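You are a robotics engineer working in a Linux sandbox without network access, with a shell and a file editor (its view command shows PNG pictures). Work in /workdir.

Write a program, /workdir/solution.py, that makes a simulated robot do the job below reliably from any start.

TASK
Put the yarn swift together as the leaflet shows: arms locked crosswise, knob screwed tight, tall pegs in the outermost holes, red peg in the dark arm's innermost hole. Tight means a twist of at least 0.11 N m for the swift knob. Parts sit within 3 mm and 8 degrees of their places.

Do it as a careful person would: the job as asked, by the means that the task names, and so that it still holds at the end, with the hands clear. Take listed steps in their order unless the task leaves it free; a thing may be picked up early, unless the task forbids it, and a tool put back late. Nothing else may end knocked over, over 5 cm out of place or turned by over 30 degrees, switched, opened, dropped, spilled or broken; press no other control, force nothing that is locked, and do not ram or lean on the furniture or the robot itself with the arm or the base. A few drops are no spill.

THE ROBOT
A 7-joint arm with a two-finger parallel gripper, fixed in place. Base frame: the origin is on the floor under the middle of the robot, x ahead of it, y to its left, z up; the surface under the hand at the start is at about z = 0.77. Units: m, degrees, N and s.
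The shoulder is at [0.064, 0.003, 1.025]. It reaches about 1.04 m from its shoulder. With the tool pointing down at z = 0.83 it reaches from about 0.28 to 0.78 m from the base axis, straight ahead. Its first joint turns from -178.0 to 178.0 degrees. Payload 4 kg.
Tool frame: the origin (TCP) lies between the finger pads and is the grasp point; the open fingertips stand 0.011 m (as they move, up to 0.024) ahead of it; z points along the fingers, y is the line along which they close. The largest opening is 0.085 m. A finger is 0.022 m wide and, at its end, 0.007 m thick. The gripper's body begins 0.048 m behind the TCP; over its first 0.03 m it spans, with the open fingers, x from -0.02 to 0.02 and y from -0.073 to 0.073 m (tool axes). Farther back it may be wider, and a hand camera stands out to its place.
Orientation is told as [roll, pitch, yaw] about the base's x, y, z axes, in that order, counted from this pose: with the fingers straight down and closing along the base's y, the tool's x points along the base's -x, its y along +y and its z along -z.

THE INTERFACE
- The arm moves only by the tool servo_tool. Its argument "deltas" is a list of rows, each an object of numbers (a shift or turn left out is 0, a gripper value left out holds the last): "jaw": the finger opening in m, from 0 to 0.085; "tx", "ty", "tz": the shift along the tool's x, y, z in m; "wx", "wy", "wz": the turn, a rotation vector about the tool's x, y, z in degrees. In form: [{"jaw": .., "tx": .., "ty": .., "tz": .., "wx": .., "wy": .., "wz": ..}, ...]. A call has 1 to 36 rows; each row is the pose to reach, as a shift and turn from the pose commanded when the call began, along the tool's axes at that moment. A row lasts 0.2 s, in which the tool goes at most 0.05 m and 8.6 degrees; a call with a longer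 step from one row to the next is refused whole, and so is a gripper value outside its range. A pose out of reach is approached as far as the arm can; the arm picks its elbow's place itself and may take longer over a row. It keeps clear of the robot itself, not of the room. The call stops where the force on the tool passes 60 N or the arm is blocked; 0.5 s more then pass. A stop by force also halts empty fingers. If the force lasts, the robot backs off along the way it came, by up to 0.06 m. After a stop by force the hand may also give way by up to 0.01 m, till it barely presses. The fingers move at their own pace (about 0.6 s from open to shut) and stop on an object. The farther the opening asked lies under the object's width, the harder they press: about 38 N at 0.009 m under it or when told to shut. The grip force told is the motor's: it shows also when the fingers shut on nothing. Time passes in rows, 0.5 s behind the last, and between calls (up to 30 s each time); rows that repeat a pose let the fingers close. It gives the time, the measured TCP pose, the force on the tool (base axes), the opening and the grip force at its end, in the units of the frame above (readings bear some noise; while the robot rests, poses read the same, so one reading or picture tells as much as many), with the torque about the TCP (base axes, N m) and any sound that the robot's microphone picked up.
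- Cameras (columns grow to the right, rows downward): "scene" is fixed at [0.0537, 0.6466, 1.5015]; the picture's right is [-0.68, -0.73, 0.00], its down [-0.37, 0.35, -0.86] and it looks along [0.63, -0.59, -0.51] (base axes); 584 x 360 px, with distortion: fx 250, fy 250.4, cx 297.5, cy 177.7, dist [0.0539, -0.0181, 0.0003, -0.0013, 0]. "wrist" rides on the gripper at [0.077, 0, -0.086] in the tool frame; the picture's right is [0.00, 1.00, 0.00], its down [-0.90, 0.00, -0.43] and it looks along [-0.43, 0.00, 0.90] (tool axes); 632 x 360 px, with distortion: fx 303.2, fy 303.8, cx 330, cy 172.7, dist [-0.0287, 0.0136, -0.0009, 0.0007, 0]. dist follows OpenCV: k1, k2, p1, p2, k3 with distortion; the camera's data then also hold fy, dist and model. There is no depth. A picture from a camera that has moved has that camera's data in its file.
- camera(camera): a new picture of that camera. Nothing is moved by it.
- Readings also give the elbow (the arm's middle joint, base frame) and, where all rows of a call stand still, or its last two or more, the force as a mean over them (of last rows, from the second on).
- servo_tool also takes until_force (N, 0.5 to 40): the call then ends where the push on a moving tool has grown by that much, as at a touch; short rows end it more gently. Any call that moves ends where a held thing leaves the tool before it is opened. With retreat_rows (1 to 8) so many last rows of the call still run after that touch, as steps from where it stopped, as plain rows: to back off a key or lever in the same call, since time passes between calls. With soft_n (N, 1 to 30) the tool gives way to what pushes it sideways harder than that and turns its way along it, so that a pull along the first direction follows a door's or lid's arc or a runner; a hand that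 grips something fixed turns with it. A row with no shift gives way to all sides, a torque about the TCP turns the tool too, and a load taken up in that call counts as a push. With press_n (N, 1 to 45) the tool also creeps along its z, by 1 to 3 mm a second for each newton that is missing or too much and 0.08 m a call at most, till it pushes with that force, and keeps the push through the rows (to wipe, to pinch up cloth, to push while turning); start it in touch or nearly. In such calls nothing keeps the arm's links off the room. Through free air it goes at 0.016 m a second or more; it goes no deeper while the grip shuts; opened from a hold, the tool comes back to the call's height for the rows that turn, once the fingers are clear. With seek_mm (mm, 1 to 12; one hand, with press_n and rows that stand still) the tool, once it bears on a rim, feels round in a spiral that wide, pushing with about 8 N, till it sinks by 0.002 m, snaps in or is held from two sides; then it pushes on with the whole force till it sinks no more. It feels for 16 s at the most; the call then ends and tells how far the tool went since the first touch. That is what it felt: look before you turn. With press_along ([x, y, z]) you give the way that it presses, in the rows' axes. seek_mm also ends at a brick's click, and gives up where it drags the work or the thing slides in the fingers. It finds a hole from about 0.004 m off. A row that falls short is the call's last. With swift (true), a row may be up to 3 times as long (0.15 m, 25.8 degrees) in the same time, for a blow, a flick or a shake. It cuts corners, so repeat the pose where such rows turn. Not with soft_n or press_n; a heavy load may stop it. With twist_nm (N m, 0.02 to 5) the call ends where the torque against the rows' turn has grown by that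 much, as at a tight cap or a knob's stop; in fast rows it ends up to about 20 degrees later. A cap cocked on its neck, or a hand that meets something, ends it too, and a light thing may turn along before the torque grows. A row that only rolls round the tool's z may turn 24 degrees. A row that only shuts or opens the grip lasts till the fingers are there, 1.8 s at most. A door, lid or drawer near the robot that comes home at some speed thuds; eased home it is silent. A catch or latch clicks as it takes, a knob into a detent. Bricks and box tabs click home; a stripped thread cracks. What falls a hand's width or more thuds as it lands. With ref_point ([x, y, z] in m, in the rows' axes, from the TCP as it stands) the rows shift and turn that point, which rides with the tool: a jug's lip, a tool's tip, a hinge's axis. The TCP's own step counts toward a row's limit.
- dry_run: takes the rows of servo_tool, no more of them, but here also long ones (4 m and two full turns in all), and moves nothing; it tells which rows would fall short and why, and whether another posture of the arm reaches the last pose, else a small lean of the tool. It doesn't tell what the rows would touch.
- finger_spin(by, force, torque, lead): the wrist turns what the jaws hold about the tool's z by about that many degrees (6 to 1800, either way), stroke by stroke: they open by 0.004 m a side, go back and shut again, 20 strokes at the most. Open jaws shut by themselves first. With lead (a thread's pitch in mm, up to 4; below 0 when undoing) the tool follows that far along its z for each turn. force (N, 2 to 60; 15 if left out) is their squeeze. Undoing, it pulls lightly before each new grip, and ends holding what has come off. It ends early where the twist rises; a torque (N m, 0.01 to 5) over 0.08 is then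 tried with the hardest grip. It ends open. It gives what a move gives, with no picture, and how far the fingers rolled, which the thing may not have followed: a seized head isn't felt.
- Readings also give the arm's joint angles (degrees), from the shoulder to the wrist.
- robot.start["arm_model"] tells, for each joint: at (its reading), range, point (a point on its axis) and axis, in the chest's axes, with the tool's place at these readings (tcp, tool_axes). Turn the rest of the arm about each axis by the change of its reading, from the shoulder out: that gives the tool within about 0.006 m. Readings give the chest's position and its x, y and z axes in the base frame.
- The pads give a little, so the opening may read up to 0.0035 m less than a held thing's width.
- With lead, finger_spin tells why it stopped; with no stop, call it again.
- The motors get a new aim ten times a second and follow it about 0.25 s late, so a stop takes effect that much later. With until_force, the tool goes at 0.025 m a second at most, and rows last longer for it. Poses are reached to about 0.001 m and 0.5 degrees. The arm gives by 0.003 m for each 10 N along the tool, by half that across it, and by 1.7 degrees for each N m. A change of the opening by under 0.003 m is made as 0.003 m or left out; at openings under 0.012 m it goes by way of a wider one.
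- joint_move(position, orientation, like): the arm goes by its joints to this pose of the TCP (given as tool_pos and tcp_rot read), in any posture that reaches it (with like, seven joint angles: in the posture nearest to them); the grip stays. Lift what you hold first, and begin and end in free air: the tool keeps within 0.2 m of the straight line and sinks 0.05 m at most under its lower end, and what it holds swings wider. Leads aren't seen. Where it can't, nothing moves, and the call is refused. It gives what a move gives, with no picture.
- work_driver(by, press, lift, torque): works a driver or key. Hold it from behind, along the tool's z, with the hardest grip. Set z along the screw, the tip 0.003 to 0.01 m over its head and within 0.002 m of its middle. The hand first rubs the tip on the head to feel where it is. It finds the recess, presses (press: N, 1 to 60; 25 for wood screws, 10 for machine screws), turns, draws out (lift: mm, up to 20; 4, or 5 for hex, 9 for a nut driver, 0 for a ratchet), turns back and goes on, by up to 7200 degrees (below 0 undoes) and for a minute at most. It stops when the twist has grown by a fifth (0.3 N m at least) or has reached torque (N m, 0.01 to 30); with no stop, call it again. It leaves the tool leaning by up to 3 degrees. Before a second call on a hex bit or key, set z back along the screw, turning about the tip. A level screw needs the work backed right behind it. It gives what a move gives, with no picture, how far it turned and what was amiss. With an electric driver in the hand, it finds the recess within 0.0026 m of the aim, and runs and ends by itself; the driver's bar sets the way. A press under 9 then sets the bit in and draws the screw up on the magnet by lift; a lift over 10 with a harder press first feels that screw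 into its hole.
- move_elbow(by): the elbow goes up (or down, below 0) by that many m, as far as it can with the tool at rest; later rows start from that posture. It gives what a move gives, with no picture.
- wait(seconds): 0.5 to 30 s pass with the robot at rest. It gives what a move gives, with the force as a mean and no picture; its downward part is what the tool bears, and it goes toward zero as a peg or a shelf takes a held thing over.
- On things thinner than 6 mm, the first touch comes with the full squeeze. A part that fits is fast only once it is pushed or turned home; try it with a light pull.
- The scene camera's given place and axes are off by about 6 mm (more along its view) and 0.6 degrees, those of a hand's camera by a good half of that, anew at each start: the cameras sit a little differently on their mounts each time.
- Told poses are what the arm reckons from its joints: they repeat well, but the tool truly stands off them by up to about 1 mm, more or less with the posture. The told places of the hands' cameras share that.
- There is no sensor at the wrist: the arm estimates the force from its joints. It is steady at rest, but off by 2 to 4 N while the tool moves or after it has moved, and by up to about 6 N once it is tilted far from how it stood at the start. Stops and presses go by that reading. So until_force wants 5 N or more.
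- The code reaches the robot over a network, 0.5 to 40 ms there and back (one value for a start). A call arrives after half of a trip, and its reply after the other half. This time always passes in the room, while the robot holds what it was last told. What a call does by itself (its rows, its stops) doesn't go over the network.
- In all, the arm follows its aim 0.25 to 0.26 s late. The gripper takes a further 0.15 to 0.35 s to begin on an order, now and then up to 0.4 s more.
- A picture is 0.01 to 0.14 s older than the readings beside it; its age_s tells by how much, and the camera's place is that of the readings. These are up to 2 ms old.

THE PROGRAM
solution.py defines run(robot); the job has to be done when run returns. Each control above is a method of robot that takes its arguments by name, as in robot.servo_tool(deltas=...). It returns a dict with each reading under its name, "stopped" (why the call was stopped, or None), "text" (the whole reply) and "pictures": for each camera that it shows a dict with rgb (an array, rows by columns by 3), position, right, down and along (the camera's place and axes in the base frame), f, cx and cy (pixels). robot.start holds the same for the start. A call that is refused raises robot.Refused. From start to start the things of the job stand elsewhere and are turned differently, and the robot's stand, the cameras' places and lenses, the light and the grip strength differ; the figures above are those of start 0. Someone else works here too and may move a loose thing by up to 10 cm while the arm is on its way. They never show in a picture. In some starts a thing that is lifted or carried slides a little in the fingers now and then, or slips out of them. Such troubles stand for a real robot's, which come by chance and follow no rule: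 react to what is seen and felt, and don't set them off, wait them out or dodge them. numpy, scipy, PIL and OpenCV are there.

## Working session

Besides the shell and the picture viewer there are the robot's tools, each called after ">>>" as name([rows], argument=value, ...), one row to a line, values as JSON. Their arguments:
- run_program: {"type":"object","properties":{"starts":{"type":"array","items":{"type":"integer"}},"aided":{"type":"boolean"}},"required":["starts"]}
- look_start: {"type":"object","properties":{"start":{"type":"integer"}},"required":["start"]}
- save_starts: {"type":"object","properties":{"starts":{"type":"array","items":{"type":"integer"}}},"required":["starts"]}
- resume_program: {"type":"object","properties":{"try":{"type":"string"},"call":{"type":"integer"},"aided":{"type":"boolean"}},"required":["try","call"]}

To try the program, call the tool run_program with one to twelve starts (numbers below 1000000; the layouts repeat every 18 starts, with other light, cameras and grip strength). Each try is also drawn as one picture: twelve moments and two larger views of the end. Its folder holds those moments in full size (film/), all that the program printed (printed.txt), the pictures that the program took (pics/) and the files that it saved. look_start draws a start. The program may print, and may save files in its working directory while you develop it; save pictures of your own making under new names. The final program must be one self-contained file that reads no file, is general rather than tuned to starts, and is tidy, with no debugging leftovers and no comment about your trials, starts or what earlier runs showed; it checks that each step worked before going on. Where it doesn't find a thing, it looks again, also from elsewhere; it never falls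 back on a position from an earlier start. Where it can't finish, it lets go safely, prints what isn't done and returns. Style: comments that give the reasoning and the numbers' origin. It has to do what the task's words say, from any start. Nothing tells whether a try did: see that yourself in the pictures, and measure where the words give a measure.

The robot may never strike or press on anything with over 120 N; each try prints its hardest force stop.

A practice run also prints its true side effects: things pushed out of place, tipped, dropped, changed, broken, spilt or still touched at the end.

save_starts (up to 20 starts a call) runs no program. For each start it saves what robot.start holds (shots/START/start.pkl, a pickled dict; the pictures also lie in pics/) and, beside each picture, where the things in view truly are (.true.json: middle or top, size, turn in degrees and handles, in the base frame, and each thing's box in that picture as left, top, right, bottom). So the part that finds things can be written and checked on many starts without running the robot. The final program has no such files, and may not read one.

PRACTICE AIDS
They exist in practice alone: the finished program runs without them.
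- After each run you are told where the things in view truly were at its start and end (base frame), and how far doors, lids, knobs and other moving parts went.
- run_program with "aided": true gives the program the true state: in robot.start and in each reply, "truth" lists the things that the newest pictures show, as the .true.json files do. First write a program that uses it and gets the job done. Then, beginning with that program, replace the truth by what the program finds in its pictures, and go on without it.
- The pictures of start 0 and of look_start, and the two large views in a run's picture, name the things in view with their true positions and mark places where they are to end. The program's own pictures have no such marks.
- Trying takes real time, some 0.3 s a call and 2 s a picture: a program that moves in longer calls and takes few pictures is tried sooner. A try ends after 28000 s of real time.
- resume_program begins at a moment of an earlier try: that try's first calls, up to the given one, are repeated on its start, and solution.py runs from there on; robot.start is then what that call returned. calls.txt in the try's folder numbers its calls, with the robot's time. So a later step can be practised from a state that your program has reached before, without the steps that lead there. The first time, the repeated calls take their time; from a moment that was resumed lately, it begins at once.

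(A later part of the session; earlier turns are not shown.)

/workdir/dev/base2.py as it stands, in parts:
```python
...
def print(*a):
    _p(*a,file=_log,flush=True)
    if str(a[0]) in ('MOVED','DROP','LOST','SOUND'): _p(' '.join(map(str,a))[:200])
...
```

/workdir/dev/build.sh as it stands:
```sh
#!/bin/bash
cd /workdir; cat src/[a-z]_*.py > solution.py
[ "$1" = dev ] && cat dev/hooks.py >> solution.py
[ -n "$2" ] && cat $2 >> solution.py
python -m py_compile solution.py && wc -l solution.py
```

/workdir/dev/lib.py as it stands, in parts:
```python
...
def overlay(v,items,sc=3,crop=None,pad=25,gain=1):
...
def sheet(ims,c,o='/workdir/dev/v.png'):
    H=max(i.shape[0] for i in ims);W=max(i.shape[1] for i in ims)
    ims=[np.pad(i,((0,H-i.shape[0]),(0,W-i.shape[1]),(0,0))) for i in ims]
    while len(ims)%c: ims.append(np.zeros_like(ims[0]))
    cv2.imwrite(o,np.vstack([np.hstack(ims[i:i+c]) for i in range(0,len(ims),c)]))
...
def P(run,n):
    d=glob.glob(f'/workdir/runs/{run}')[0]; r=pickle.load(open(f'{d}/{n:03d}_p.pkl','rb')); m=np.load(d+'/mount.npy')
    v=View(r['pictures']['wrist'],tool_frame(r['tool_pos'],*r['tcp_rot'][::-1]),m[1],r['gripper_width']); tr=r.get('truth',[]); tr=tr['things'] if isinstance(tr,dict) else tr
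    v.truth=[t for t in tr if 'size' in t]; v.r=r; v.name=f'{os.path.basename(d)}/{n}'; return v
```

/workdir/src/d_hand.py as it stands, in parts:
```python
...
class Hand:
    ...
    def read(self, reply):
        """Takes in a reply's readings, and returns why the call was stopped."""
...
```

View /workdir/runs/026_start31/film.png

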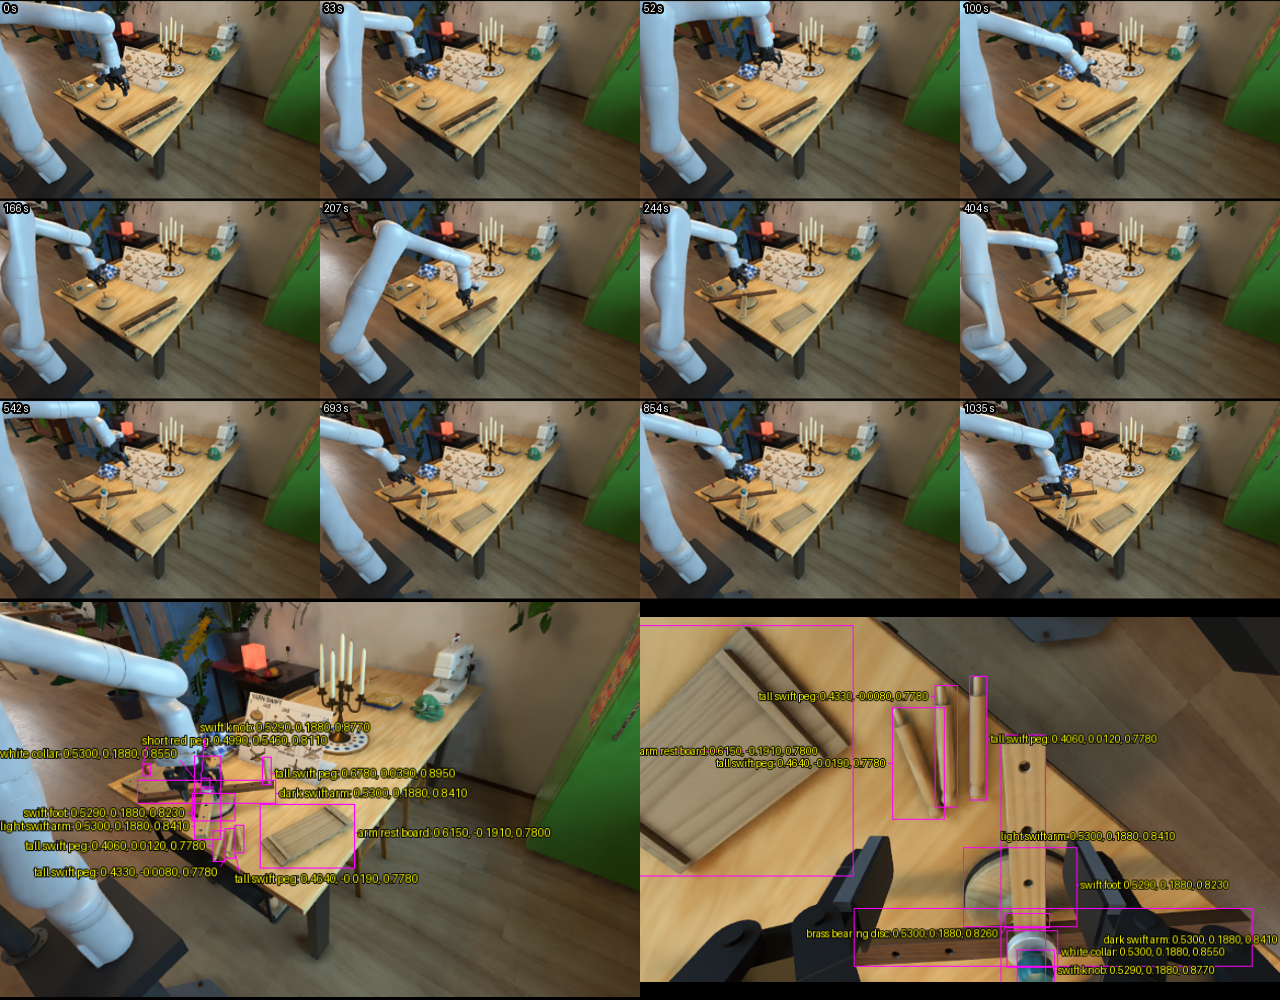

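```bash
cd /workdir; cp solution.py dev/sol_026.py; dev/build.sh dev
```

```text
1408 solution.py
```

>>> run_program(starts=[31,35,39], aided=true)

```text
start 31: the program ran to its end; ended at 1151 s after 399 calls; force stops 0; side effects: none; picture: runs/027_start31/film.png
truly, at the start (base frame, m): swift foot middle [0.529, 0.188, 0.823], turned 96.0 degrees; brass bearing disc middle [0.574, 0.536, 0.802], turned -86.0 degrees; light swift arm middle [0.606, -0.223, 0.799], turned -17.0 degrees; dark swift arm middle [0.625, -0.16, 0.799], turned -17.0 degrees; white collar middle [0.581, 0.448, 0.801], turned -86.0 degrees; tall swift peg middle [0.43, 0.556, 0.842], turned -86.0 degrees; tall swift peg middle [0.433, 0.506, 0.842], turned -86.0 degrees; tall swift peg middle [0.437, 0.457, 0.842], turned -86.0 degrees; tall swift peg middle [0.441, 0.407, 0.842], turned -86.0 degrees; short red peg middle [0.498, 0.546, 0.812], turned -86.0 degrees; swift knob middle [0.504, 0.467, 0.811], turned -86.0 degrees; arm rest board middle [0.615, -0.191, 0.78], turned -107.0 degrees
truly, at the end (base frame, m): swift foot middle [0.529, 0.188, 0.823], turned 95.0 degrees; brass bearing disc middle [0.53, 0.188, 0.826], turned -106.0 degrees; light swift arm middle [0.529, 0.188, 0.841], turned 39.0 degrees; dark swift arm middle [0.529, 0.188, 0.841], turned -50.0 degrees; white collar middle [0.529, 0.188, 0.855], turned -80.0 degrees; tall swift peg middle [0.451, -0.078, 0.778], turned 94.0 degrees; tall swift peg middle [0.446, 0.016, 0.778], turned 138.0 degrees; tall swift peg middle [0.402, 0.047, 0.778], turned -43.0 degrees; tall swift peg middle [0.664, 0.026, 0.895], turned 70.0 degrees; short red peg middle [0.498, 0.546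, 0.811], turned -86.0 degrees; swift knob middle [0.529, 0.188, 0.877], turned -66.0 degrees; arm rest board middle [0.615, -0.191, 0.78], turned -107.0 degrees
Setback: the tall peg is not in its place.
Setback: the tall peg is not in its place.
Setback: the tall peg is not in its place.
Setback: the tall peg is no longer where it was.
Setback: the arm was stopped on its way.
Setback: the arm was stopped on its way.
Not done: put the tall peg in place; put the tall peg in place; put the tall peg in place; put the red peg in place.

start 35: the program ran to its end; ended at 722 s after 272 calls; force stops 0; side effects: none; picture: runs/027_start35/film.png
truly, at the start (base frame, m): swift foot middle [0.584, 0.156, 0.823], turned 30.0 degrees; brass bearing disc middle [0.628, 0.504, 0.802], turned -86.0 degrees; light swift arm middle [0.648, -0.257, 0.799], turned 5.0 degrees; dark swift arm middle [0.643, -0.192, 0.799], turned 5.0 degrees; white collar middle [0.633, 0.416, 0.801], turned -86.0 degrees; tall swift peg middle [0.483, 0.526, 0.842], turned -86.0 degrees; tall swift peg middle [0.486, 0.476, 0.842], turned -86.0 degrees; tall swift peg middle [0.489, 0.427, 0.842], turned -86.0 degrees; tall swift peg middle [0.493, 0.377, 0.842], turned -86.0 degrees; short red peg middle [0.552, 0.516, 0.812], turned -86.0 degrees; swift knob middle [0.557, 0.436, 0.811], turned -86.0 degrees; arm rest board middle [0.645, -0.224, 0.78], turned -85.0 degrees
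truly, at the end (base frame, m): swift foot middle [0.584, 0.155, 0.823], turned 30.0 degrees; light swift arm middle [0.584, 0.155, 0.841], turned 48.0 degrees; dark swift arm middle [0.584, 0.155, 0.841], turned -42.0 degrees; white collar middle [0.584, 0.155, 0.855], turned -79.0 degrees; tall swift peg middle [0.427, 0.295, 0.895], turned -7.0 degrees; tall swift peg middle [0.725, 0.311, 0.895], turned -121.0 degrees; tall swift peg middle [0.442, 0.0, 0.895], turned -11.0 degrees; tall swift peg middle [0.74, 0.015, 0.895], turned -134.0 degrees; short red peg middle [0.651, 0.095, 0.865], turned -157.0 degrees; swift knob middle [0.584, 0.155, 0.877], turned -66.0 degrees
Setback: the brass disc is no longer where it was.
The swift is put together.

start 39: the program ran to its end; ended at 607 s after 229 calls; force stops 0; side effects: none; picture: runs/027_start39/film.png
truly, at the start (base frame, m): swift foot middle [0.551, -0.002, 0.823], turned 28.0 degrees; brass bearing disc middle [0.579, 0.398, 0.802], turned -85.0 degrees; light swift arm middle [0.643, -0.349, 0.799], turned -9.0 degrees; dark swift arm middle [0.653, -0.284, 0.799], turned -9.0 degrees; white collar middle [0.586, 0.31, 0.801], turned -85.0 degrees; tall swift peg middle [0.434, 0.417, 0.842], turned -85.0 degrees; tall swift peg middle [0.438, 0.367, 0.842], turned -85.0 degrees; tall swift peg middle [0.442, 0.318, 0.842], turned -85.0 degrees; tall swift peg middle [0.446, 0.268, 0.842], turned -85.0 degrees; short red peg middle [0.503, 0.408, 0.812], turned -85.0 degrees; swift knob middle [0.509, 0.328, 0.811], turned -85.0 degrees; peg board middle [0.528, 0.35, 0.783], turned -85.0 degrees
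truly, at the end (base frame, m): swift foot middle [0.551, -0.002, 0.823], turned 24.0 degrees; brass bearing disc middle [0.551, -0.002, 0.826], turned -59.0 degrees; light swift arm middle [0.551, -0.002, 0.841], turned 43.0 degrees; dark swift arm middle [0.551, -0.002, 0.841], turned -47.0 degrees; white collar middle [0.551, -0.002, 0.855], turned -112.0 degrees; tall swift peg middle [0.407, 0.151, 0.895], turned -112.0 degrees; tall swift peg middle [0.705, 0.142, 0.895], turned -84.0 degrees; tall swift peg middle [0.398, -0.145, 0.895], turned -24.0 degrees; tall swift peg middle [0.696, -0.154, 0.895], turned 66.0 degrees; short red peg middle [0.49, 0.063, 0.865], turned -165.0 degrees; swift knob middle [0.551, -0.002, 0.877], turned -103.0 degrees
The swift is put together.
```

```bash
cd /workdir; grep calibrated runs/027_*/log.txt; awk '/PICK tall/{f=1} f' runs/027_start31/log.txt | grep -v "  cand" | cut -c1-200 | head -60
```

```text
runs/027_start31/log.txt:[  44.8 c24 p10] calibrated err [ 0.4  0.1 -0.2] tilt 0.0/0 [-0.1 -1.1 -1. ]
runs/027_start35/log.txt:[  44.1 c24 p10] calibrated err [ 0.1 -0.6 -0.2] tilt 0.0/0 [ 4.3 -0.4 -5.6]
runs/027_start39/log.txt:[  45.2 c24 p10] calibrated err [-0.1 -0.2 -0.2] tilt 0.0/0 [-4.8 -0.   6.4]
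[ 456.1 c140 p52] PICK tall peg [0.44, 0.407, 0.779] tilt 0 heading -73
[ 461.2 c141 p52]   at [0.441, 0.404, 0.951, 99.991, -18.214, 0.029] [42, 32, 6, 85, -23, 58, -106]
[ 461.2 c142 p53]   follow tall peg 0.52 err [-0.7  0.2 -0.5] tilt 0.3/0 moved 0.3 0.0
[ 465.2 c144 p54]   follow tall peg 0.51 err [-0.7  0.3 -0.5] tilt 0.1/0 moved 0.3 -0.0
[ 468.1 c146 p54] PUT tall peg
[ 475.0 c148 p54]   at [0.685, 0.049, 0.982, 257.509, -18.119, 0.26] [10, 56, -7, 32, 22, 100, 65]
[ 475.0 c149 p55]   grip tall peg 0.58 err [0.5 0.1 0.4] tilt 0.6/0 w 0.0158 in tool [28.3 -0.1 92.8]
[ 475.0 c149 p55]   follow foot 0.81 err [ 0.4 -0.1 -0.2] tilt 0.0/0 moved 0.0 0.3
[ 477.3 c151 p56]   grip tall peg 0.57 err [0.  0.3 0.1] tilt 0.3/1 w 0.0158 in tool [28.6 -0.  92.8]
[ 477.3 c151 p56]   follow foot 0.83 err [ 0.4 -0.1 -0.2] tilt 0.0/0 moved 0.0 0.0
[ 480.0 c153 p57]   sits tall peg True 0.56 err [ 0.1  0.2 -0.5] tilt 0.1/1 off nominal [ 0.2 -0.8  0. ]
[ 483.2 c156 p58]   sits tall peg True 0.74 err [0.4 0.  0.5] tilt 0.3/0 off nominal [ 0.6 -0.6  0. ]
[ 483.2 c156 p58] PICK tall peg [0.436, 0.458, 0.779] tilt 0 heading -84
[ 490.3 c158 p58]   at [0.437, 0.454, 0.951, 100.01, -18.358, -0.028] [46, 35, 6, 78, -22, 59, -111]
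[ 490.3 c159 p59]   follow tall peg 0.50 err [-0.7  1.4 -0.5] tilt 0.4/0 moved 1.2 -0.0
[ 494.3 c161 p60]   follow tall peg 0.51 err [-0.7  1.  -0.5] tilt 0.2/0 moved 0.6 0.0
[ 497.2 c163 p60] PUT tall peg
[ 503.1 c165 p60]   at [0.391, 0.032, 0.982, 188.054, -17.992, -0.086] [2, 21, -6, 96, 2, 81, 0]
[ 503.1 c166 p61]   grip tall peg 0.46 err [-0.1  0.6 -0.4] tilt 0.7/0 w 0.0158 in tool [29.3 -0.  92.6]
[ 503.1 c166 p61]   follow foot 0.74 err [ 0.4 -0.1 -0.2] tilt 0.0/0 moved 0.0 0.2
[ 505.1 c168 p62]   grip tall peg 0.47 err [ 2.   0.8 -0.4] tilt 3.7/1 w 0.0158 in tool [35.2 -0.1 90.6]
[ 505.1 c168 p62]   follow foot 0.73 err [ 0.4 -0.1 -0.2] tilt 0.0/0 moved 0.0 -0.0
[ 506.8 c170 p63]   grip tall peg 0.49 err [ 3.7  0.7 -1.3] tilt 3.3/4 w 0.0158 in tool [39.9 -0.1 89.1]
[ 506.8 c170 p63]   follow foot 0.74 err [ 0.4 -0.1 -0.2] tilt 0.0/0 moved 0.0 -0.1
[ 508.4 c172 p64]   grip tall peg 0.38 err [ 2.4  0.5 -1. ] tilt 1.6/8 w 0.0158 in tool [38.  -0.1 89.6]
[ 508.4 c172 p64]   follow foot 0.78 err [ 0.4 -0.1 -0.2] tilt 0.0/0 moved 0.0 0.0
[ 511.9 c174 p64] CALL servo_tool stopped in row 7: the force on the tool changed by as much as was asked; the commanded pose now lies on the row's line, as far along as the tool got [0.3909, 0.0323, 
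[ 511.9 c175 p65]   sits tall peg True 0.46 err [ 3.2  1.  -0.5] tilt 0.1/6 off nominal [0.3 0.1 0. ]
[ 515.0 c178 p66]   sits tall peg False 0.06 err [-38.7   5.2 117.5] tilt 1.0/90 off nominal [-0.5 -0.2  0. ]
[ 517.8 c179 p66]   at [0.399, -0.02, 1.02, 177.376, 22.0, 0.0] [-6, -8, -2, 124, -1, 43, 2]
[ 517.8 c180 p67]   follow foot 0.69 err [ 0.5 -0.6 -0.2] tilt 0.0/0 moved 0.5 -0.1
[ 517.8 c180 p67]   sits tall peg False 0.05 err [-39.    5.1 117.5] tilt 1.0/90 off nominal [-0.8  0.   0. ]
[ 522.1 c181 p67]   at [0.39, 0.085, 1.02, 191.98, 22.0, 0.0] [2, -8, -11, 123, -1, 43, -1]
[ 522.1 c182 p68]   follow foot 0.71 err [ 0.4 -0.3 -0.2] tilt 0.0/0 moved 0.2 0.2
[ 522.1 c182 p68]   sits tall peg False 0.15 err [-36.2   3.5 117.5] tilt 1.6/90 off nominal [ 0.  -0.3  0. ]
[ 522.1 c182 p68] SETBACK the tall peg is not in its place
[ 532.0 c186 p68]   at [0.502, -0.29, 1.12, 150.0, 22.0, 0.0] [-23, 14, 15, 82, -7, 64, 8]
[ 535.6 c188 p69]   at [0.58, 0.0, 1.12, 180.0, 22.0, 0.0] [1, 12, 1, 83, 0, 63, 0]
[ 539.1 c190 p70]   at [0.492, 0.307, 1.12, 212.0, 22.0, 0.0] [26, 14, -14, 81, 7, 63, -9]
[ 554.2 c192 p71]   at [0.51, 0.127, 1.0, 194.037, 22.0, 0.0] [11, 10, -6, 108, 3, 39, -5]
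[ 556.4 c194 p72]   at [0.529, 0.216, 1.0, 202.2, 22.0, 0.0] [19, 17, -8, 100, 6, 42, -9]
[ 558.6 c196 p73]   at [0.439, 0.183, 1.0, 202.677, 22.0, 0.0] [17, 5, -10, 115, 4, 38, -7]
[ 573.1 c198 p74]   at [0.436, 0.413, 1.0, 223.46, 38.0, 0.0] [41, 16, -10, 110, 23, 17, -26]
[ 575.1 c200 p75]   at [0.388, 0.458, 1.0, 229.706, 38.0, 0.0] [48, 17, -11, 109, 25, 18, -29]
[ 576.6 c202 p76]   at [0.386, 0.459, 1.0, 229.98, 30.936, 0.0] [46, 19, -13, 102, 17, 29, -20]
[ 586.5 c205 p77]   at [0.399, -0.025, 1.0, 176.655, 22.0, 0.0] [4, -7, 8, 126, 1, 39, 1]
[ 588.4 c207 p78]   at [0.396, 0.058, 1.0, 188.272, 22.0, 0.0] [10, -6, 0, 126, 2, 38, -3]
[ 590.0 c209 p79]   at [0.372, 0.063, 1.0, 189.267, 17.573, 0.0] [11, -7, -1, 125, 1, 44, -3]
[ 590.0 c210 p80] PICK tall peg [0.433, 0.507, 0.779] tilt 0 heading -111
[ 617.3 c212 p80]   at [0.433, 0.504, 0.951, 100.009, -18.047, -0.029] [45, 40, -2, 70, -15, 61, -120]
[ 617.3 c213 p81]   follow tall peg 0.56 err [-0.7  1.4 -0.5] tilt 0.1/0 moved 0.8 -0.0
[ 621.3 c215 p82]   follow tall peg 0.52 err [-0.4  1.1 -0.5] tilt 0.1/0 moved 0.4 -0.0
[ 624.3 c217 p82] PUT tall peg
[ 630.6 c219 p82]   at [0.392, 0.032, 0.983, 188.373, -18.288, -0.003] [-6, 22, -17, 96, 6, 82, -4]
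[ 630.6 c220 p83]   grip tall peg 0.46 err [-0.4  0.5  0.5] tilt 0.3/0 w 0.0158 in tool [29.3  0.  93.4]
[ 630.6 c220 p83]   follow foot 0.76 err [ 0.3  0.2 -0.2] tilt 0.0/0 moved 0.0 -0.3
[ 632.5 c222 p84]   grip tall peg 0.50 err [ 2.   0.9 -0.8] tilt 3.6/0 w 0.0158 in tool [34.5  0.  91.8]
[ 632.5 c222 p84]   follow foot 0.74 err [ 0.3  0.2 -0.2] tilt 0.0/0 moved 0.0 -0.0
[ 634.1 c224 p85]   grip tall peg 0.48 err [ 3.7  0.9 -1.1] tilt 3.3/4 w 0.0158 in tool [39.4 -0.  90.1]
[ 634.1 c224 p85]   follow foot 0.76 err [ 0.3  0.2 -0.2] tilt 0.0/0 moved 0.0 -0.0
```

```bash
cd /workdir/dev; cat > f1.py <<'EOF'
from lib import *
ims=[]
for n in (61,62,63,64):
    v=P('027_start31',n); ims.append(overlay(v,[],sc=3)[:750,600:1400])
sheet(ims,2)
EOF
python f1.py
```

```text
(no output)
```

View /workdir/dev/v.png

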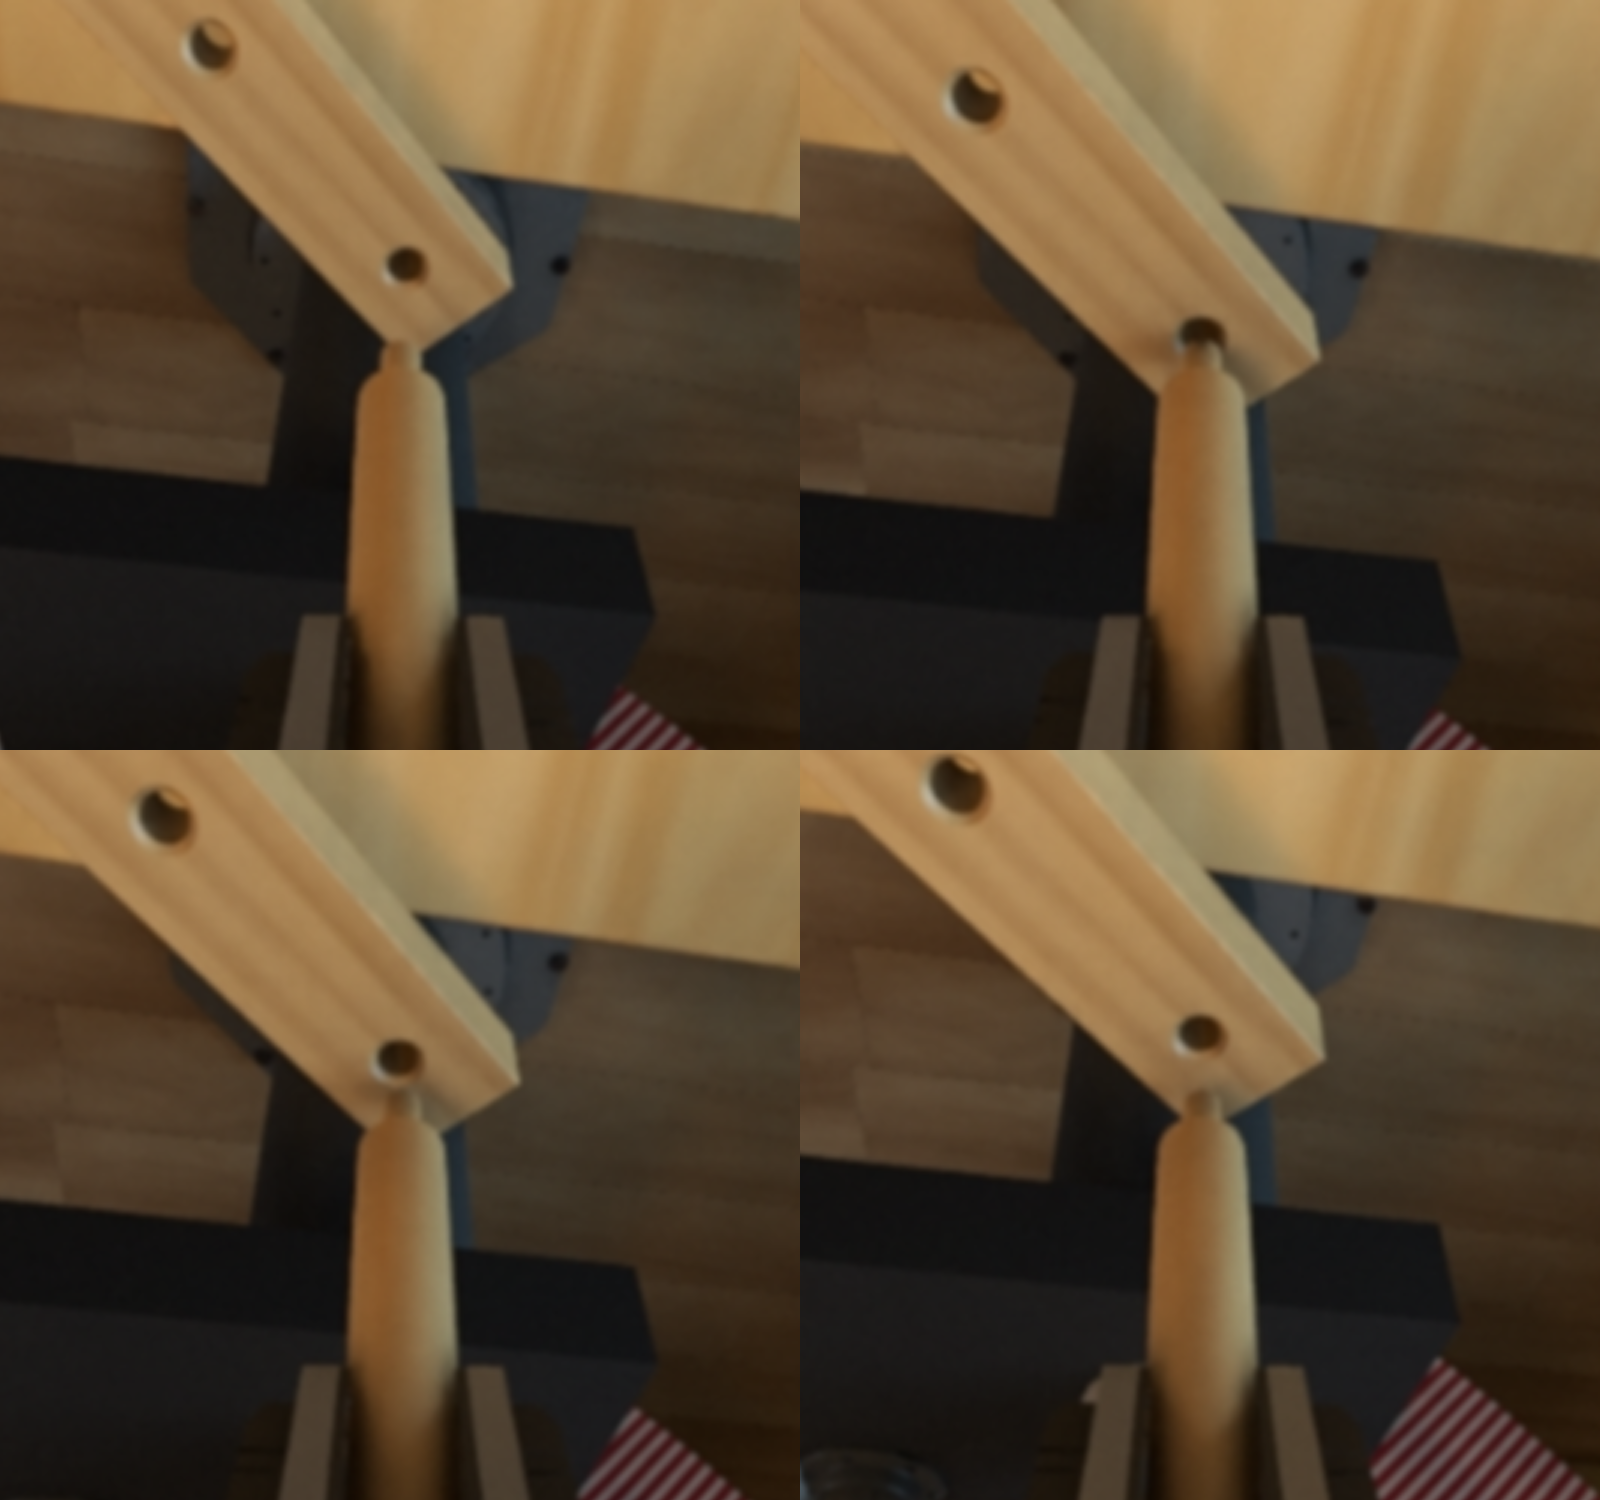

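```bash
cd /workdir/dev; cat > f1.py <<'EOF'
from lib import *
ims=[]
for r,n in (('027_start31',65),('027_start31',57),('027_start31',86),('027_start31',87)):
    v=P(r,n); ims.append(overlay(v,[],sc=2)[:500,400:930])
sheet(ims,4)
print(P('027_start31',65).truth[:12])
EOF
python f1.py | cut -c1-1500; cd ..; grep -h -A1 "CALL servo_tool stopped" runs/02[0-7]_*/log.txt | grep -B1 "sits.*peg" | cut -c1-60,170-330 | head -30; echo; grep -h -c "PUT.*peg" runs/02[0-7]_*/log.txt | paste -sd+ | bc; ls -d runs/*/ | wc -l; ls runs/*/mount.npy | wc -l; du -sh runs; df -h . | tail -1
```

```text
[{'name': 'swift foot', 'centre': [0.529, 0.188, 0.823], 'size': [0.154, 0.154, 0.105], 'yaw': 95.0, 'tilt': 0, 'foot_top_z': [0.77, 0.875]}, {'name': 'brass bearing disc', 'centre': [0.53, 0.188, 0.826], 'size': [0.052, 0.049, 0.012], 'yaw': -106.0, 'tilt': 0, 'foot_top_z': [0.82, 0.832]}, {'name': 'light swift arm', 'centre': [0.53, 0.187, 0.842], 'size': [0.46, 0.032, 0.018], 'yaw': 48.0, 'tilt': 3, 'foot_top_z': [0.822, 0.862]}, {'name': 'dark swift arm', 'centre': [0.53, 0.187, 0.842], 'size': [0.46, 0.032, 0.018], 'yaw': -43.0, 'tilt': 3, 'foot_top_z': [0.83, 0.854]}, {'name': 'white collar', 'centre': [0.529, 0.187, 0.856], 'size': [0.052, 0.049, 0.01], 'yaw': -77.0, 'tilt': 3, 'foot_top_z': [0.849, 0.863]}, {'name': 'tall swift peg', 'centre': [0.429, 0.556, 0.842], 'size': [0.016, 0.016, 0.125], 'yaw': -86.0, 'tilt': 0, 'foot_top_z': [0.779, 0.904]}, {'name': 'tall swift peg', 'centre': [0.433, 0.506, 0.842], 'size': [0.016, 0.016, 0.125], 'yaw': -86.0, 'tilt': 0, 'foot_top_z': [0.779, 0.904]}, {'name': 'tall swift peg', 'centre': [0.386, 0.031, 0.903], 'size': [0.016, 0.016, 0.125], 'yaw': 2.0, 'tilt': 6, 'foot_top_z': [0.84, 0.966]}, {'name': 'tall swift peg', 'centre': [0.683,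 0.043, 0.894], 'size': [0.016, 0.016, 0.125], 'yaw': 68.0, 'tilt': 3, 'foot_top_z': [0.832, 0.957]}, {'name': 'short red peg', 'centre': [0.498, 0.546, 0.811], 'size': [0.016, 0.016, 0.065], 'yaw': -86.0, 'tilt': 0, 'foot_top_z': [0.779, 0.844]}, {'name': 'swift knob', 'centre': [0.529, 0.18
[ 511.9 c174 p64] CALL servo_tool stopped in row 7: the forc the tool got [0.3909, 0.0323, 0.9373] [0.2, 0.0, 3.2] 0.0158 ["stopped in row 7: the force on the tool changed by as much as was asked; the commanded pose now l
[ 511.9 c175 p65]   sits tall peg True 0.46 err [ 3.2  1.  -
--
[ 639.3 c228 p86] CALL servo_tool stopped in row 7: the forc the tool got [0.3921, 0.0322, 0.9373] [-0.9, -1.0, 4.8] 0.0158 ["stopped in row 7: the force on the tool changed by as much as was asked; the commanded pose now
[ 639.3 c229 p87]   sits tall peg True 0.46 err [ 3.2  0.9 -
--
[ 776.9 c282 p108] CALL servo_tool stopped in row 7: the fors the tool got [0.3844, 0.04, 0.9375] [3.3, -2.0, 4.1] 0.0158 ["stopped in row 7: the force on the tool changed by as much as was asked; the commanded pose now l
[ 776.9 c283 p109]   sits tall peg True 0.44 err [3.1 0.7 0.

92
53
7.3G	runs
/dev/vda        252G  8.7G   73G  11% /bash: bc: command not found
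```

View /workdir/dev/v.png

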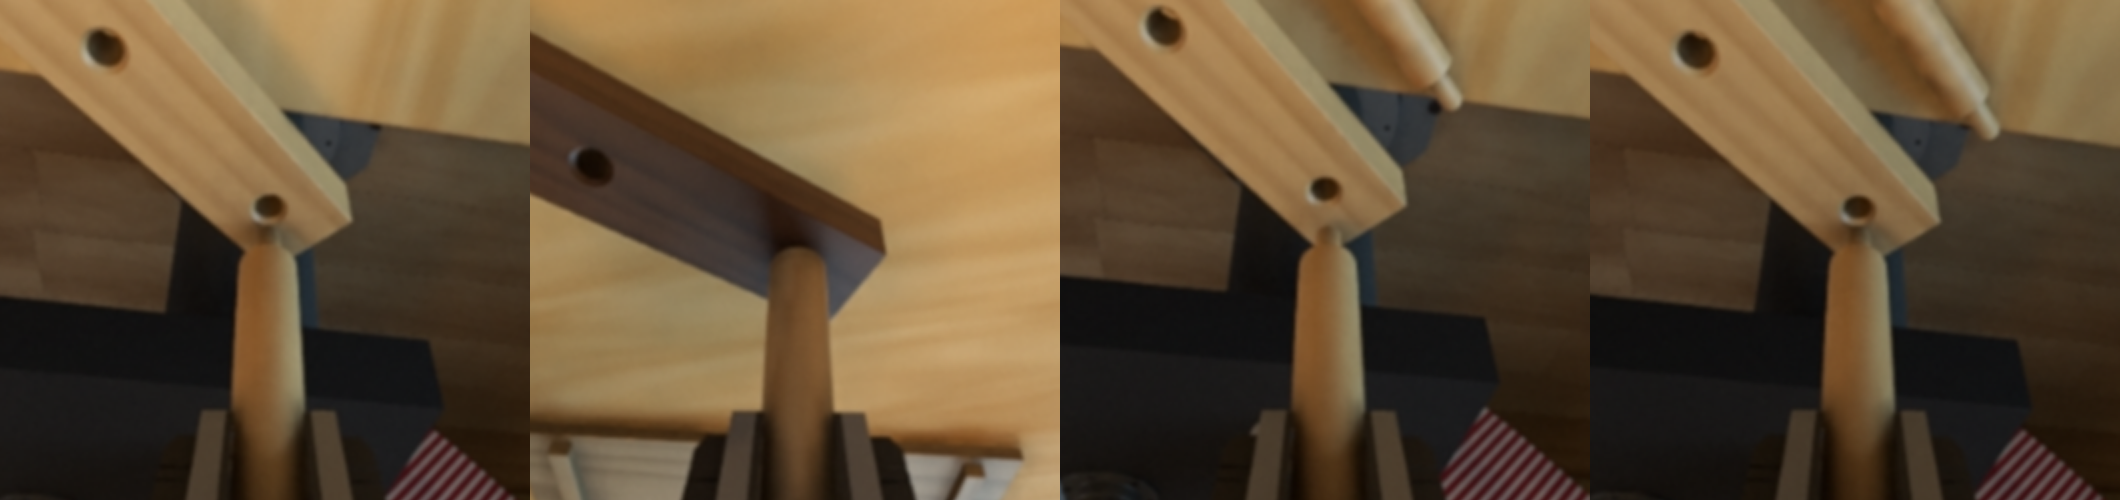

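```bash
cd /workdir/dev; cat > f2.py <<'EOF'
import re,glob,numpy as np,collections
def vec(l,key): return np.array(re.search(key+r' \[([^\]]*)\]',l).group(1).split(),float)
N=collections.Counter()
for f in sorted(glob.glob('/workdir/runs/0[12]*_start*/log.txt')):
    L=open(f).read().split('\n'); puts=[]; cur=None
    for l in L:
        if ' PUT ' in l: cur=[l.split('PUT ')[1],[]]; puts.append(cur)
        elif 'PICK' in l or 'SETBACK' in l: cur=None
        elif cur and '  grip' in l and 'in tool' in l and 'err' in l:
            cur[1].append((int(re.search(r' p(\d+)\]',l).group(1)),float(re.search(r' (-?\d\.\d\d) err',l).group(1)),vec(l,'err'),re.search(r'tilt (\S+)',l).group(1),vec(l,'in tool')))
    for name,g in puts:
        if not g: continue
        N[name]+=1
        t=np.array([x[4] for x in g]); e=np.array([x[2] for x in g])
        if np.abs(t-t[0]).max()>1.2 or np.abs(e).max()>1.9:
            print(f.split('/')[3],name,' || '.join(f"p{x[0]} {x[1]} e{x[2].tolist()} {x[3]} {x[4].tolist()}" for x in g)[:330])
print(N)
EOF
python f2.py
```

```text
016_start0 light arm p35 0.72 e[-0.7, -1.5, -1.6] 1.3/0 [34.5, 0.5, 25.3] || p36 0.74 e[-0.2, -0.9, -0.7] 0.5/1 [34.9, 0.6, 24.7] || p37 0.67 e[-0.4, -1.6, -2.0] 1.6/1 [34.2, 0.4, 25.6]
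017_start0 knob p49 0.55 e[0.1, -0.1, -0.3] 0.4/0 [0.3, 0.1, 29.6] || p50 0.5 e[-1.4, 0.1, -1.6] 2.0/0 [-1.4, 0.0, 31.0] || p51 0.52 e[0.1, -0.5, -1.8] 2.1/2 [-0.0, 0.1, 30.4] || p52 0.51 e[0.1, 0.3, -0.7] 0.7/0 [0.3, 0.1, 30.1] || p53 0.5 e[0.1, 0.2, -0.1] 0.6/0 [0.7, 0.0, 29.4]
017_start1 knob p47 0.63 e[0.8, -0.8, -0.9] 1.4/1 [1.1, 0.0, 29.9] || p48 0.58 e[-0.0, -0.7, -1.5] 2.4/2 [-0.4, 0.0, 30.6] || p49 0.58 e[0.5, -0.8, -1.0] 1.7/1 [0.5, 0.0, 30.5] || p50 0.63 e[0.2, -0.7, -0.6] 0.7/0 [0.6, 0.0, 30.2]
018_start0 knob p51 0.57 e[0.2, 0.3, -0.3] 0.5/0 [0.5, 0.1, 30.1] || p52 0.56 e[-0.4, 0.2, -1.1] 2.0/1 [-1.1, 0.1, 31.0] || p53 0.53 e[-0.4, 0.2, -0.4] 1.5/1 [-0.0, 0.2, 30.4] || p54 0.56 e[0.2, -0.2, 0.5] 0.4/0 [0.1, 0.0, 30.0]
018_start0 tall peg p58 0.64 e[0.7, 0.0, 1.2] 0.5/0 [28.3, 0.0, 92.3] || p59 0.67 e[0.0, 0.2, 1.0] 0.2/0 [28.4, -0.0, 91.8] || p60 0.69 e[0.1, 0.3, 1.4] 0.5/0 [28.6, -0.0, 91.3] || p61 0.55 e[0.7, 0.3, 2.6] 0.4/1 [29.1, 0.1, 90.3]
018_start1 light arm p29 0.7 e[0.5, -1.3, 0.0] 0.3/0 [35.3, 0.4, 24.6] || p30 0.71 e[-0.1, -2.1, -0.8] 0.3/0 [35.2, 0.4, 24.8] || p31 0.47 e[-0.0, -1.4, -0.1] 0.1/0 [35.2, 0.4, 24.7]
018_start1 knob p47 0.58 e[0.9, -0.7, 0.1] 1.2/0 [0.1, 0.2, 28.9] || p48 0.54 e[-0.7, -0.6, -1.1] 2.3/1 [-1.7, 0.3, 30.2] || p49 0.57 e[0.1, -1.2, -1.0] 1.5/2 [-0.6, 0.3, 29.7] || p50 0.56 e[-0.3, -1.0, -1.4] 0.5/0 [-0.9, 0.2, 30.1] || p51 0.61 e[0.1, -1.0, -0.5] 0.2/0 [-1.2, 0.3, 29.8]
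018_start1 tall peg p61 0.64 e[1.0, -1.2, 1.1] 1.0/1 [29.9, 0.1, 92.5] || p62 0.58 e[0.6, -1.2, 2.3] 0.6/0 [30.0, 0.0, 91.9] || p63 0.55 e[0.6, -1.3, 2.5] 0.4/1 [30.2, 0.0, 91.4] || p64 0.61 e[1.1, -0.9, -0.9] 3.2/1 [35.0, 0.1, 93.2] || p65 0.6 e[1.3, -1.3, -0.5] 1.3/4 [36.7, 0.1, 92.5]
018_start1 tall peg p66 0.73 e[0.1, -0.9, 1.4] 4.0/5 [30.0, 0.3, 93.1] || p67 0.59 e[-1.2, -0.8, -0.9] 0.4/1 [29.2, 0.4, 95.4] || p68 0.59 e[-0.5, -1.0, 0.5] 0.3/1 [29.6, 0.4, 93.9] || p69 0.6 e[-1.8, -0.7, -1.6] 0.1/1 [29.0, 0.5, 96.2] || p70 0.5 e[-1.5, -1.0, -0.3] 0.5/1 [29.6, 0.5, 94.4]
020_start10 dark arm p51 0.8 e[-0.3, 0.6, -0.8] 0.4/0 [35.4, -0.1, 25.1] || p52 0.76 e[-0.3, 0.1, -0.2] 1.7/2 [35.1, 0.0, 27.9] || p53 0.75 e[0.0, 0.3, -0.6] 0.2/0 [35.0, 0.0, 28.0]
020_start11 tall peg p89 0.66 e[-0.4, -1.0, -0.2] 0.6/0 [27.6, -0.1, 93.4] || p90 0.66 e[-0.7, -0.4, -0.0] 0.7/1 [28.1, -0.1, 95.6] || p91 0.67 e[-1.3, -0.8, -0.5] 0.2/1 [28.0, -0.1, 95.7]
021_start21 dark arm p49 0.8 e[-0.1, -0.4, -0.5] 0.2/0 [35.5, -0.0, 25.6] || p50 0.76 e[-0.3, 0.0, 0.4] 4.6/4 [34.8, 0.0, 31.4] || p51 0.76 e[0.4, -0.1, -0.7] 0.4/0 [34.7, 0.0, 31.6]
021_start22 brass disc p25 0.79 e[-2.0, 0.3, -0.3] 1.1/0 [-0.7, 0.0, 23.5] || p26 0.7 e[1.3, 0.6, 2.4] 2.6/0 [1.7, 0.1, 23.5] || p27 0.7 e[0.6, 1.0, 2.7] 0.3/2 [1.8, 0.1, 23.5]
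021_start22 brass disc p30 0.71 e[1.5, 0.3, 2.8] 0.3/2 [1.9, 0.1, 23.5] || p31 0.71 e[1.3, 0.7, 3.1] 0.3/2 [1.9, 0.1, 23.5]
023_start23 knob p96 0.41 e[-1.2, -2.3, -0.4] 3.2/4 [13.4, -0.2, 24.4] || p97 0.45 e[-1.7, -1.7, -0.1] 1.0/1 [12.5, 0.3, 25.0]
023_start23 knob p100 0.43 e[-0.5, 2.1, -0.9] 3.3/5 [12.8, 0.7, 27.3] || p101 0.5 e[-0.1, 2.1, -0.1] 1.3/2 [11.8, 0.9, 28.0]
023_start24 tall peg p230 0.24 e[-0.4, -0.9, 16.9] 0.2/0 [37.8, -1.4, 74.7] || p231 0.42 e[0.5, 1.2, 15.6] 2.7/0 [41.6, -0.3, 72.6] || p232 0.47 e[0.2, 2.0, 15.4] 1.5/0 [43.5, 0.2, 71.0] || p233 0.36 e[0.2, 1.2, 15.9] 1.4/0 [44.7, 0.4, 69.9]
024_start26 knob p72 0.61 e[-0.3, -0.1, -0.2] 1.0/1 [12.9, -0.2, 26.4] || p73 0.62 e[1.5, 0.2, 0.8] 9.6/1 [15.7, 0.0, 23.2] || p74 0.54 e[2.2, -0.2, -0.6] 0.8/9 [16.1, 0.1, 23.1] || p75 0.52 e[1.7, -0.1, 0.0] 0.2/9 [15.9, 0.1, 23.3]
025_start3 tall peg p70 0.48 e[-0.5, -1.0, 0.3] 0.5/0 [28.3, -0.0, 92.5] || p71 0.42 e[-0.3, -2.3, 0.9] 0.1/0 [28.6, -0.0, 92.2]
027_start31 tall peg p61 0.46 e[-0.1, 0.6, -0.4] 0.7/0 [29.3, -0.0, 92.6] || p62 0.47 e[2.0, 0.8, -0.4] 3.7/1 [35.2, -0.1, 90.6] || p63 0.49 e[3.7, 0.7, -1.3] 3.3/4 [39.9, -0.1, 89.1] || p64 0.38 e[2.4, 0.5, -1.0] 1.6/8 [38.0, -0.1, 89.6]
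027_start31 tall peg p83 0.46 e[-0.4, 0.5, 0.5] 0.3/0 [29.3, 0.0, 93.4] || p84 0.5 e[2.0, 0.9, -0.8] 3.6/0 [34.5, 0.0, 91.8] || p85 0.48 e[3.7, 0.9, -1.1] 3.3/4 [39.4, -0.0, 90.1] || p86 0.38 e[2.8, 0.3, -1.1] 1.2/7 [37.7, -0.0, 90.7]
027_start31 tall peg p105 0.48 e[0.8, 0.3, 0.2] 0.4/0 [28.0, 0.0, 93.5] || p106 0.45 e[3.0, 0.3, 0.0] 3.4/0 [32.6, 0.0, 92.1] || p107 0.46 e[3.7, 0.1, -0.9] 3.2/3 [37.3, -0.0, 90.6] || p108 0.4 e[3.0, 0.0, -0.0] 1.6/6 [34.9, 0.0, 91.5]
Counter({'tall peg': 149, 'brass disc': 51, 'light arm': 48, 'knob': 45, 'dark arm': 42, 'white collar': 42, 'red peg': 33})
```

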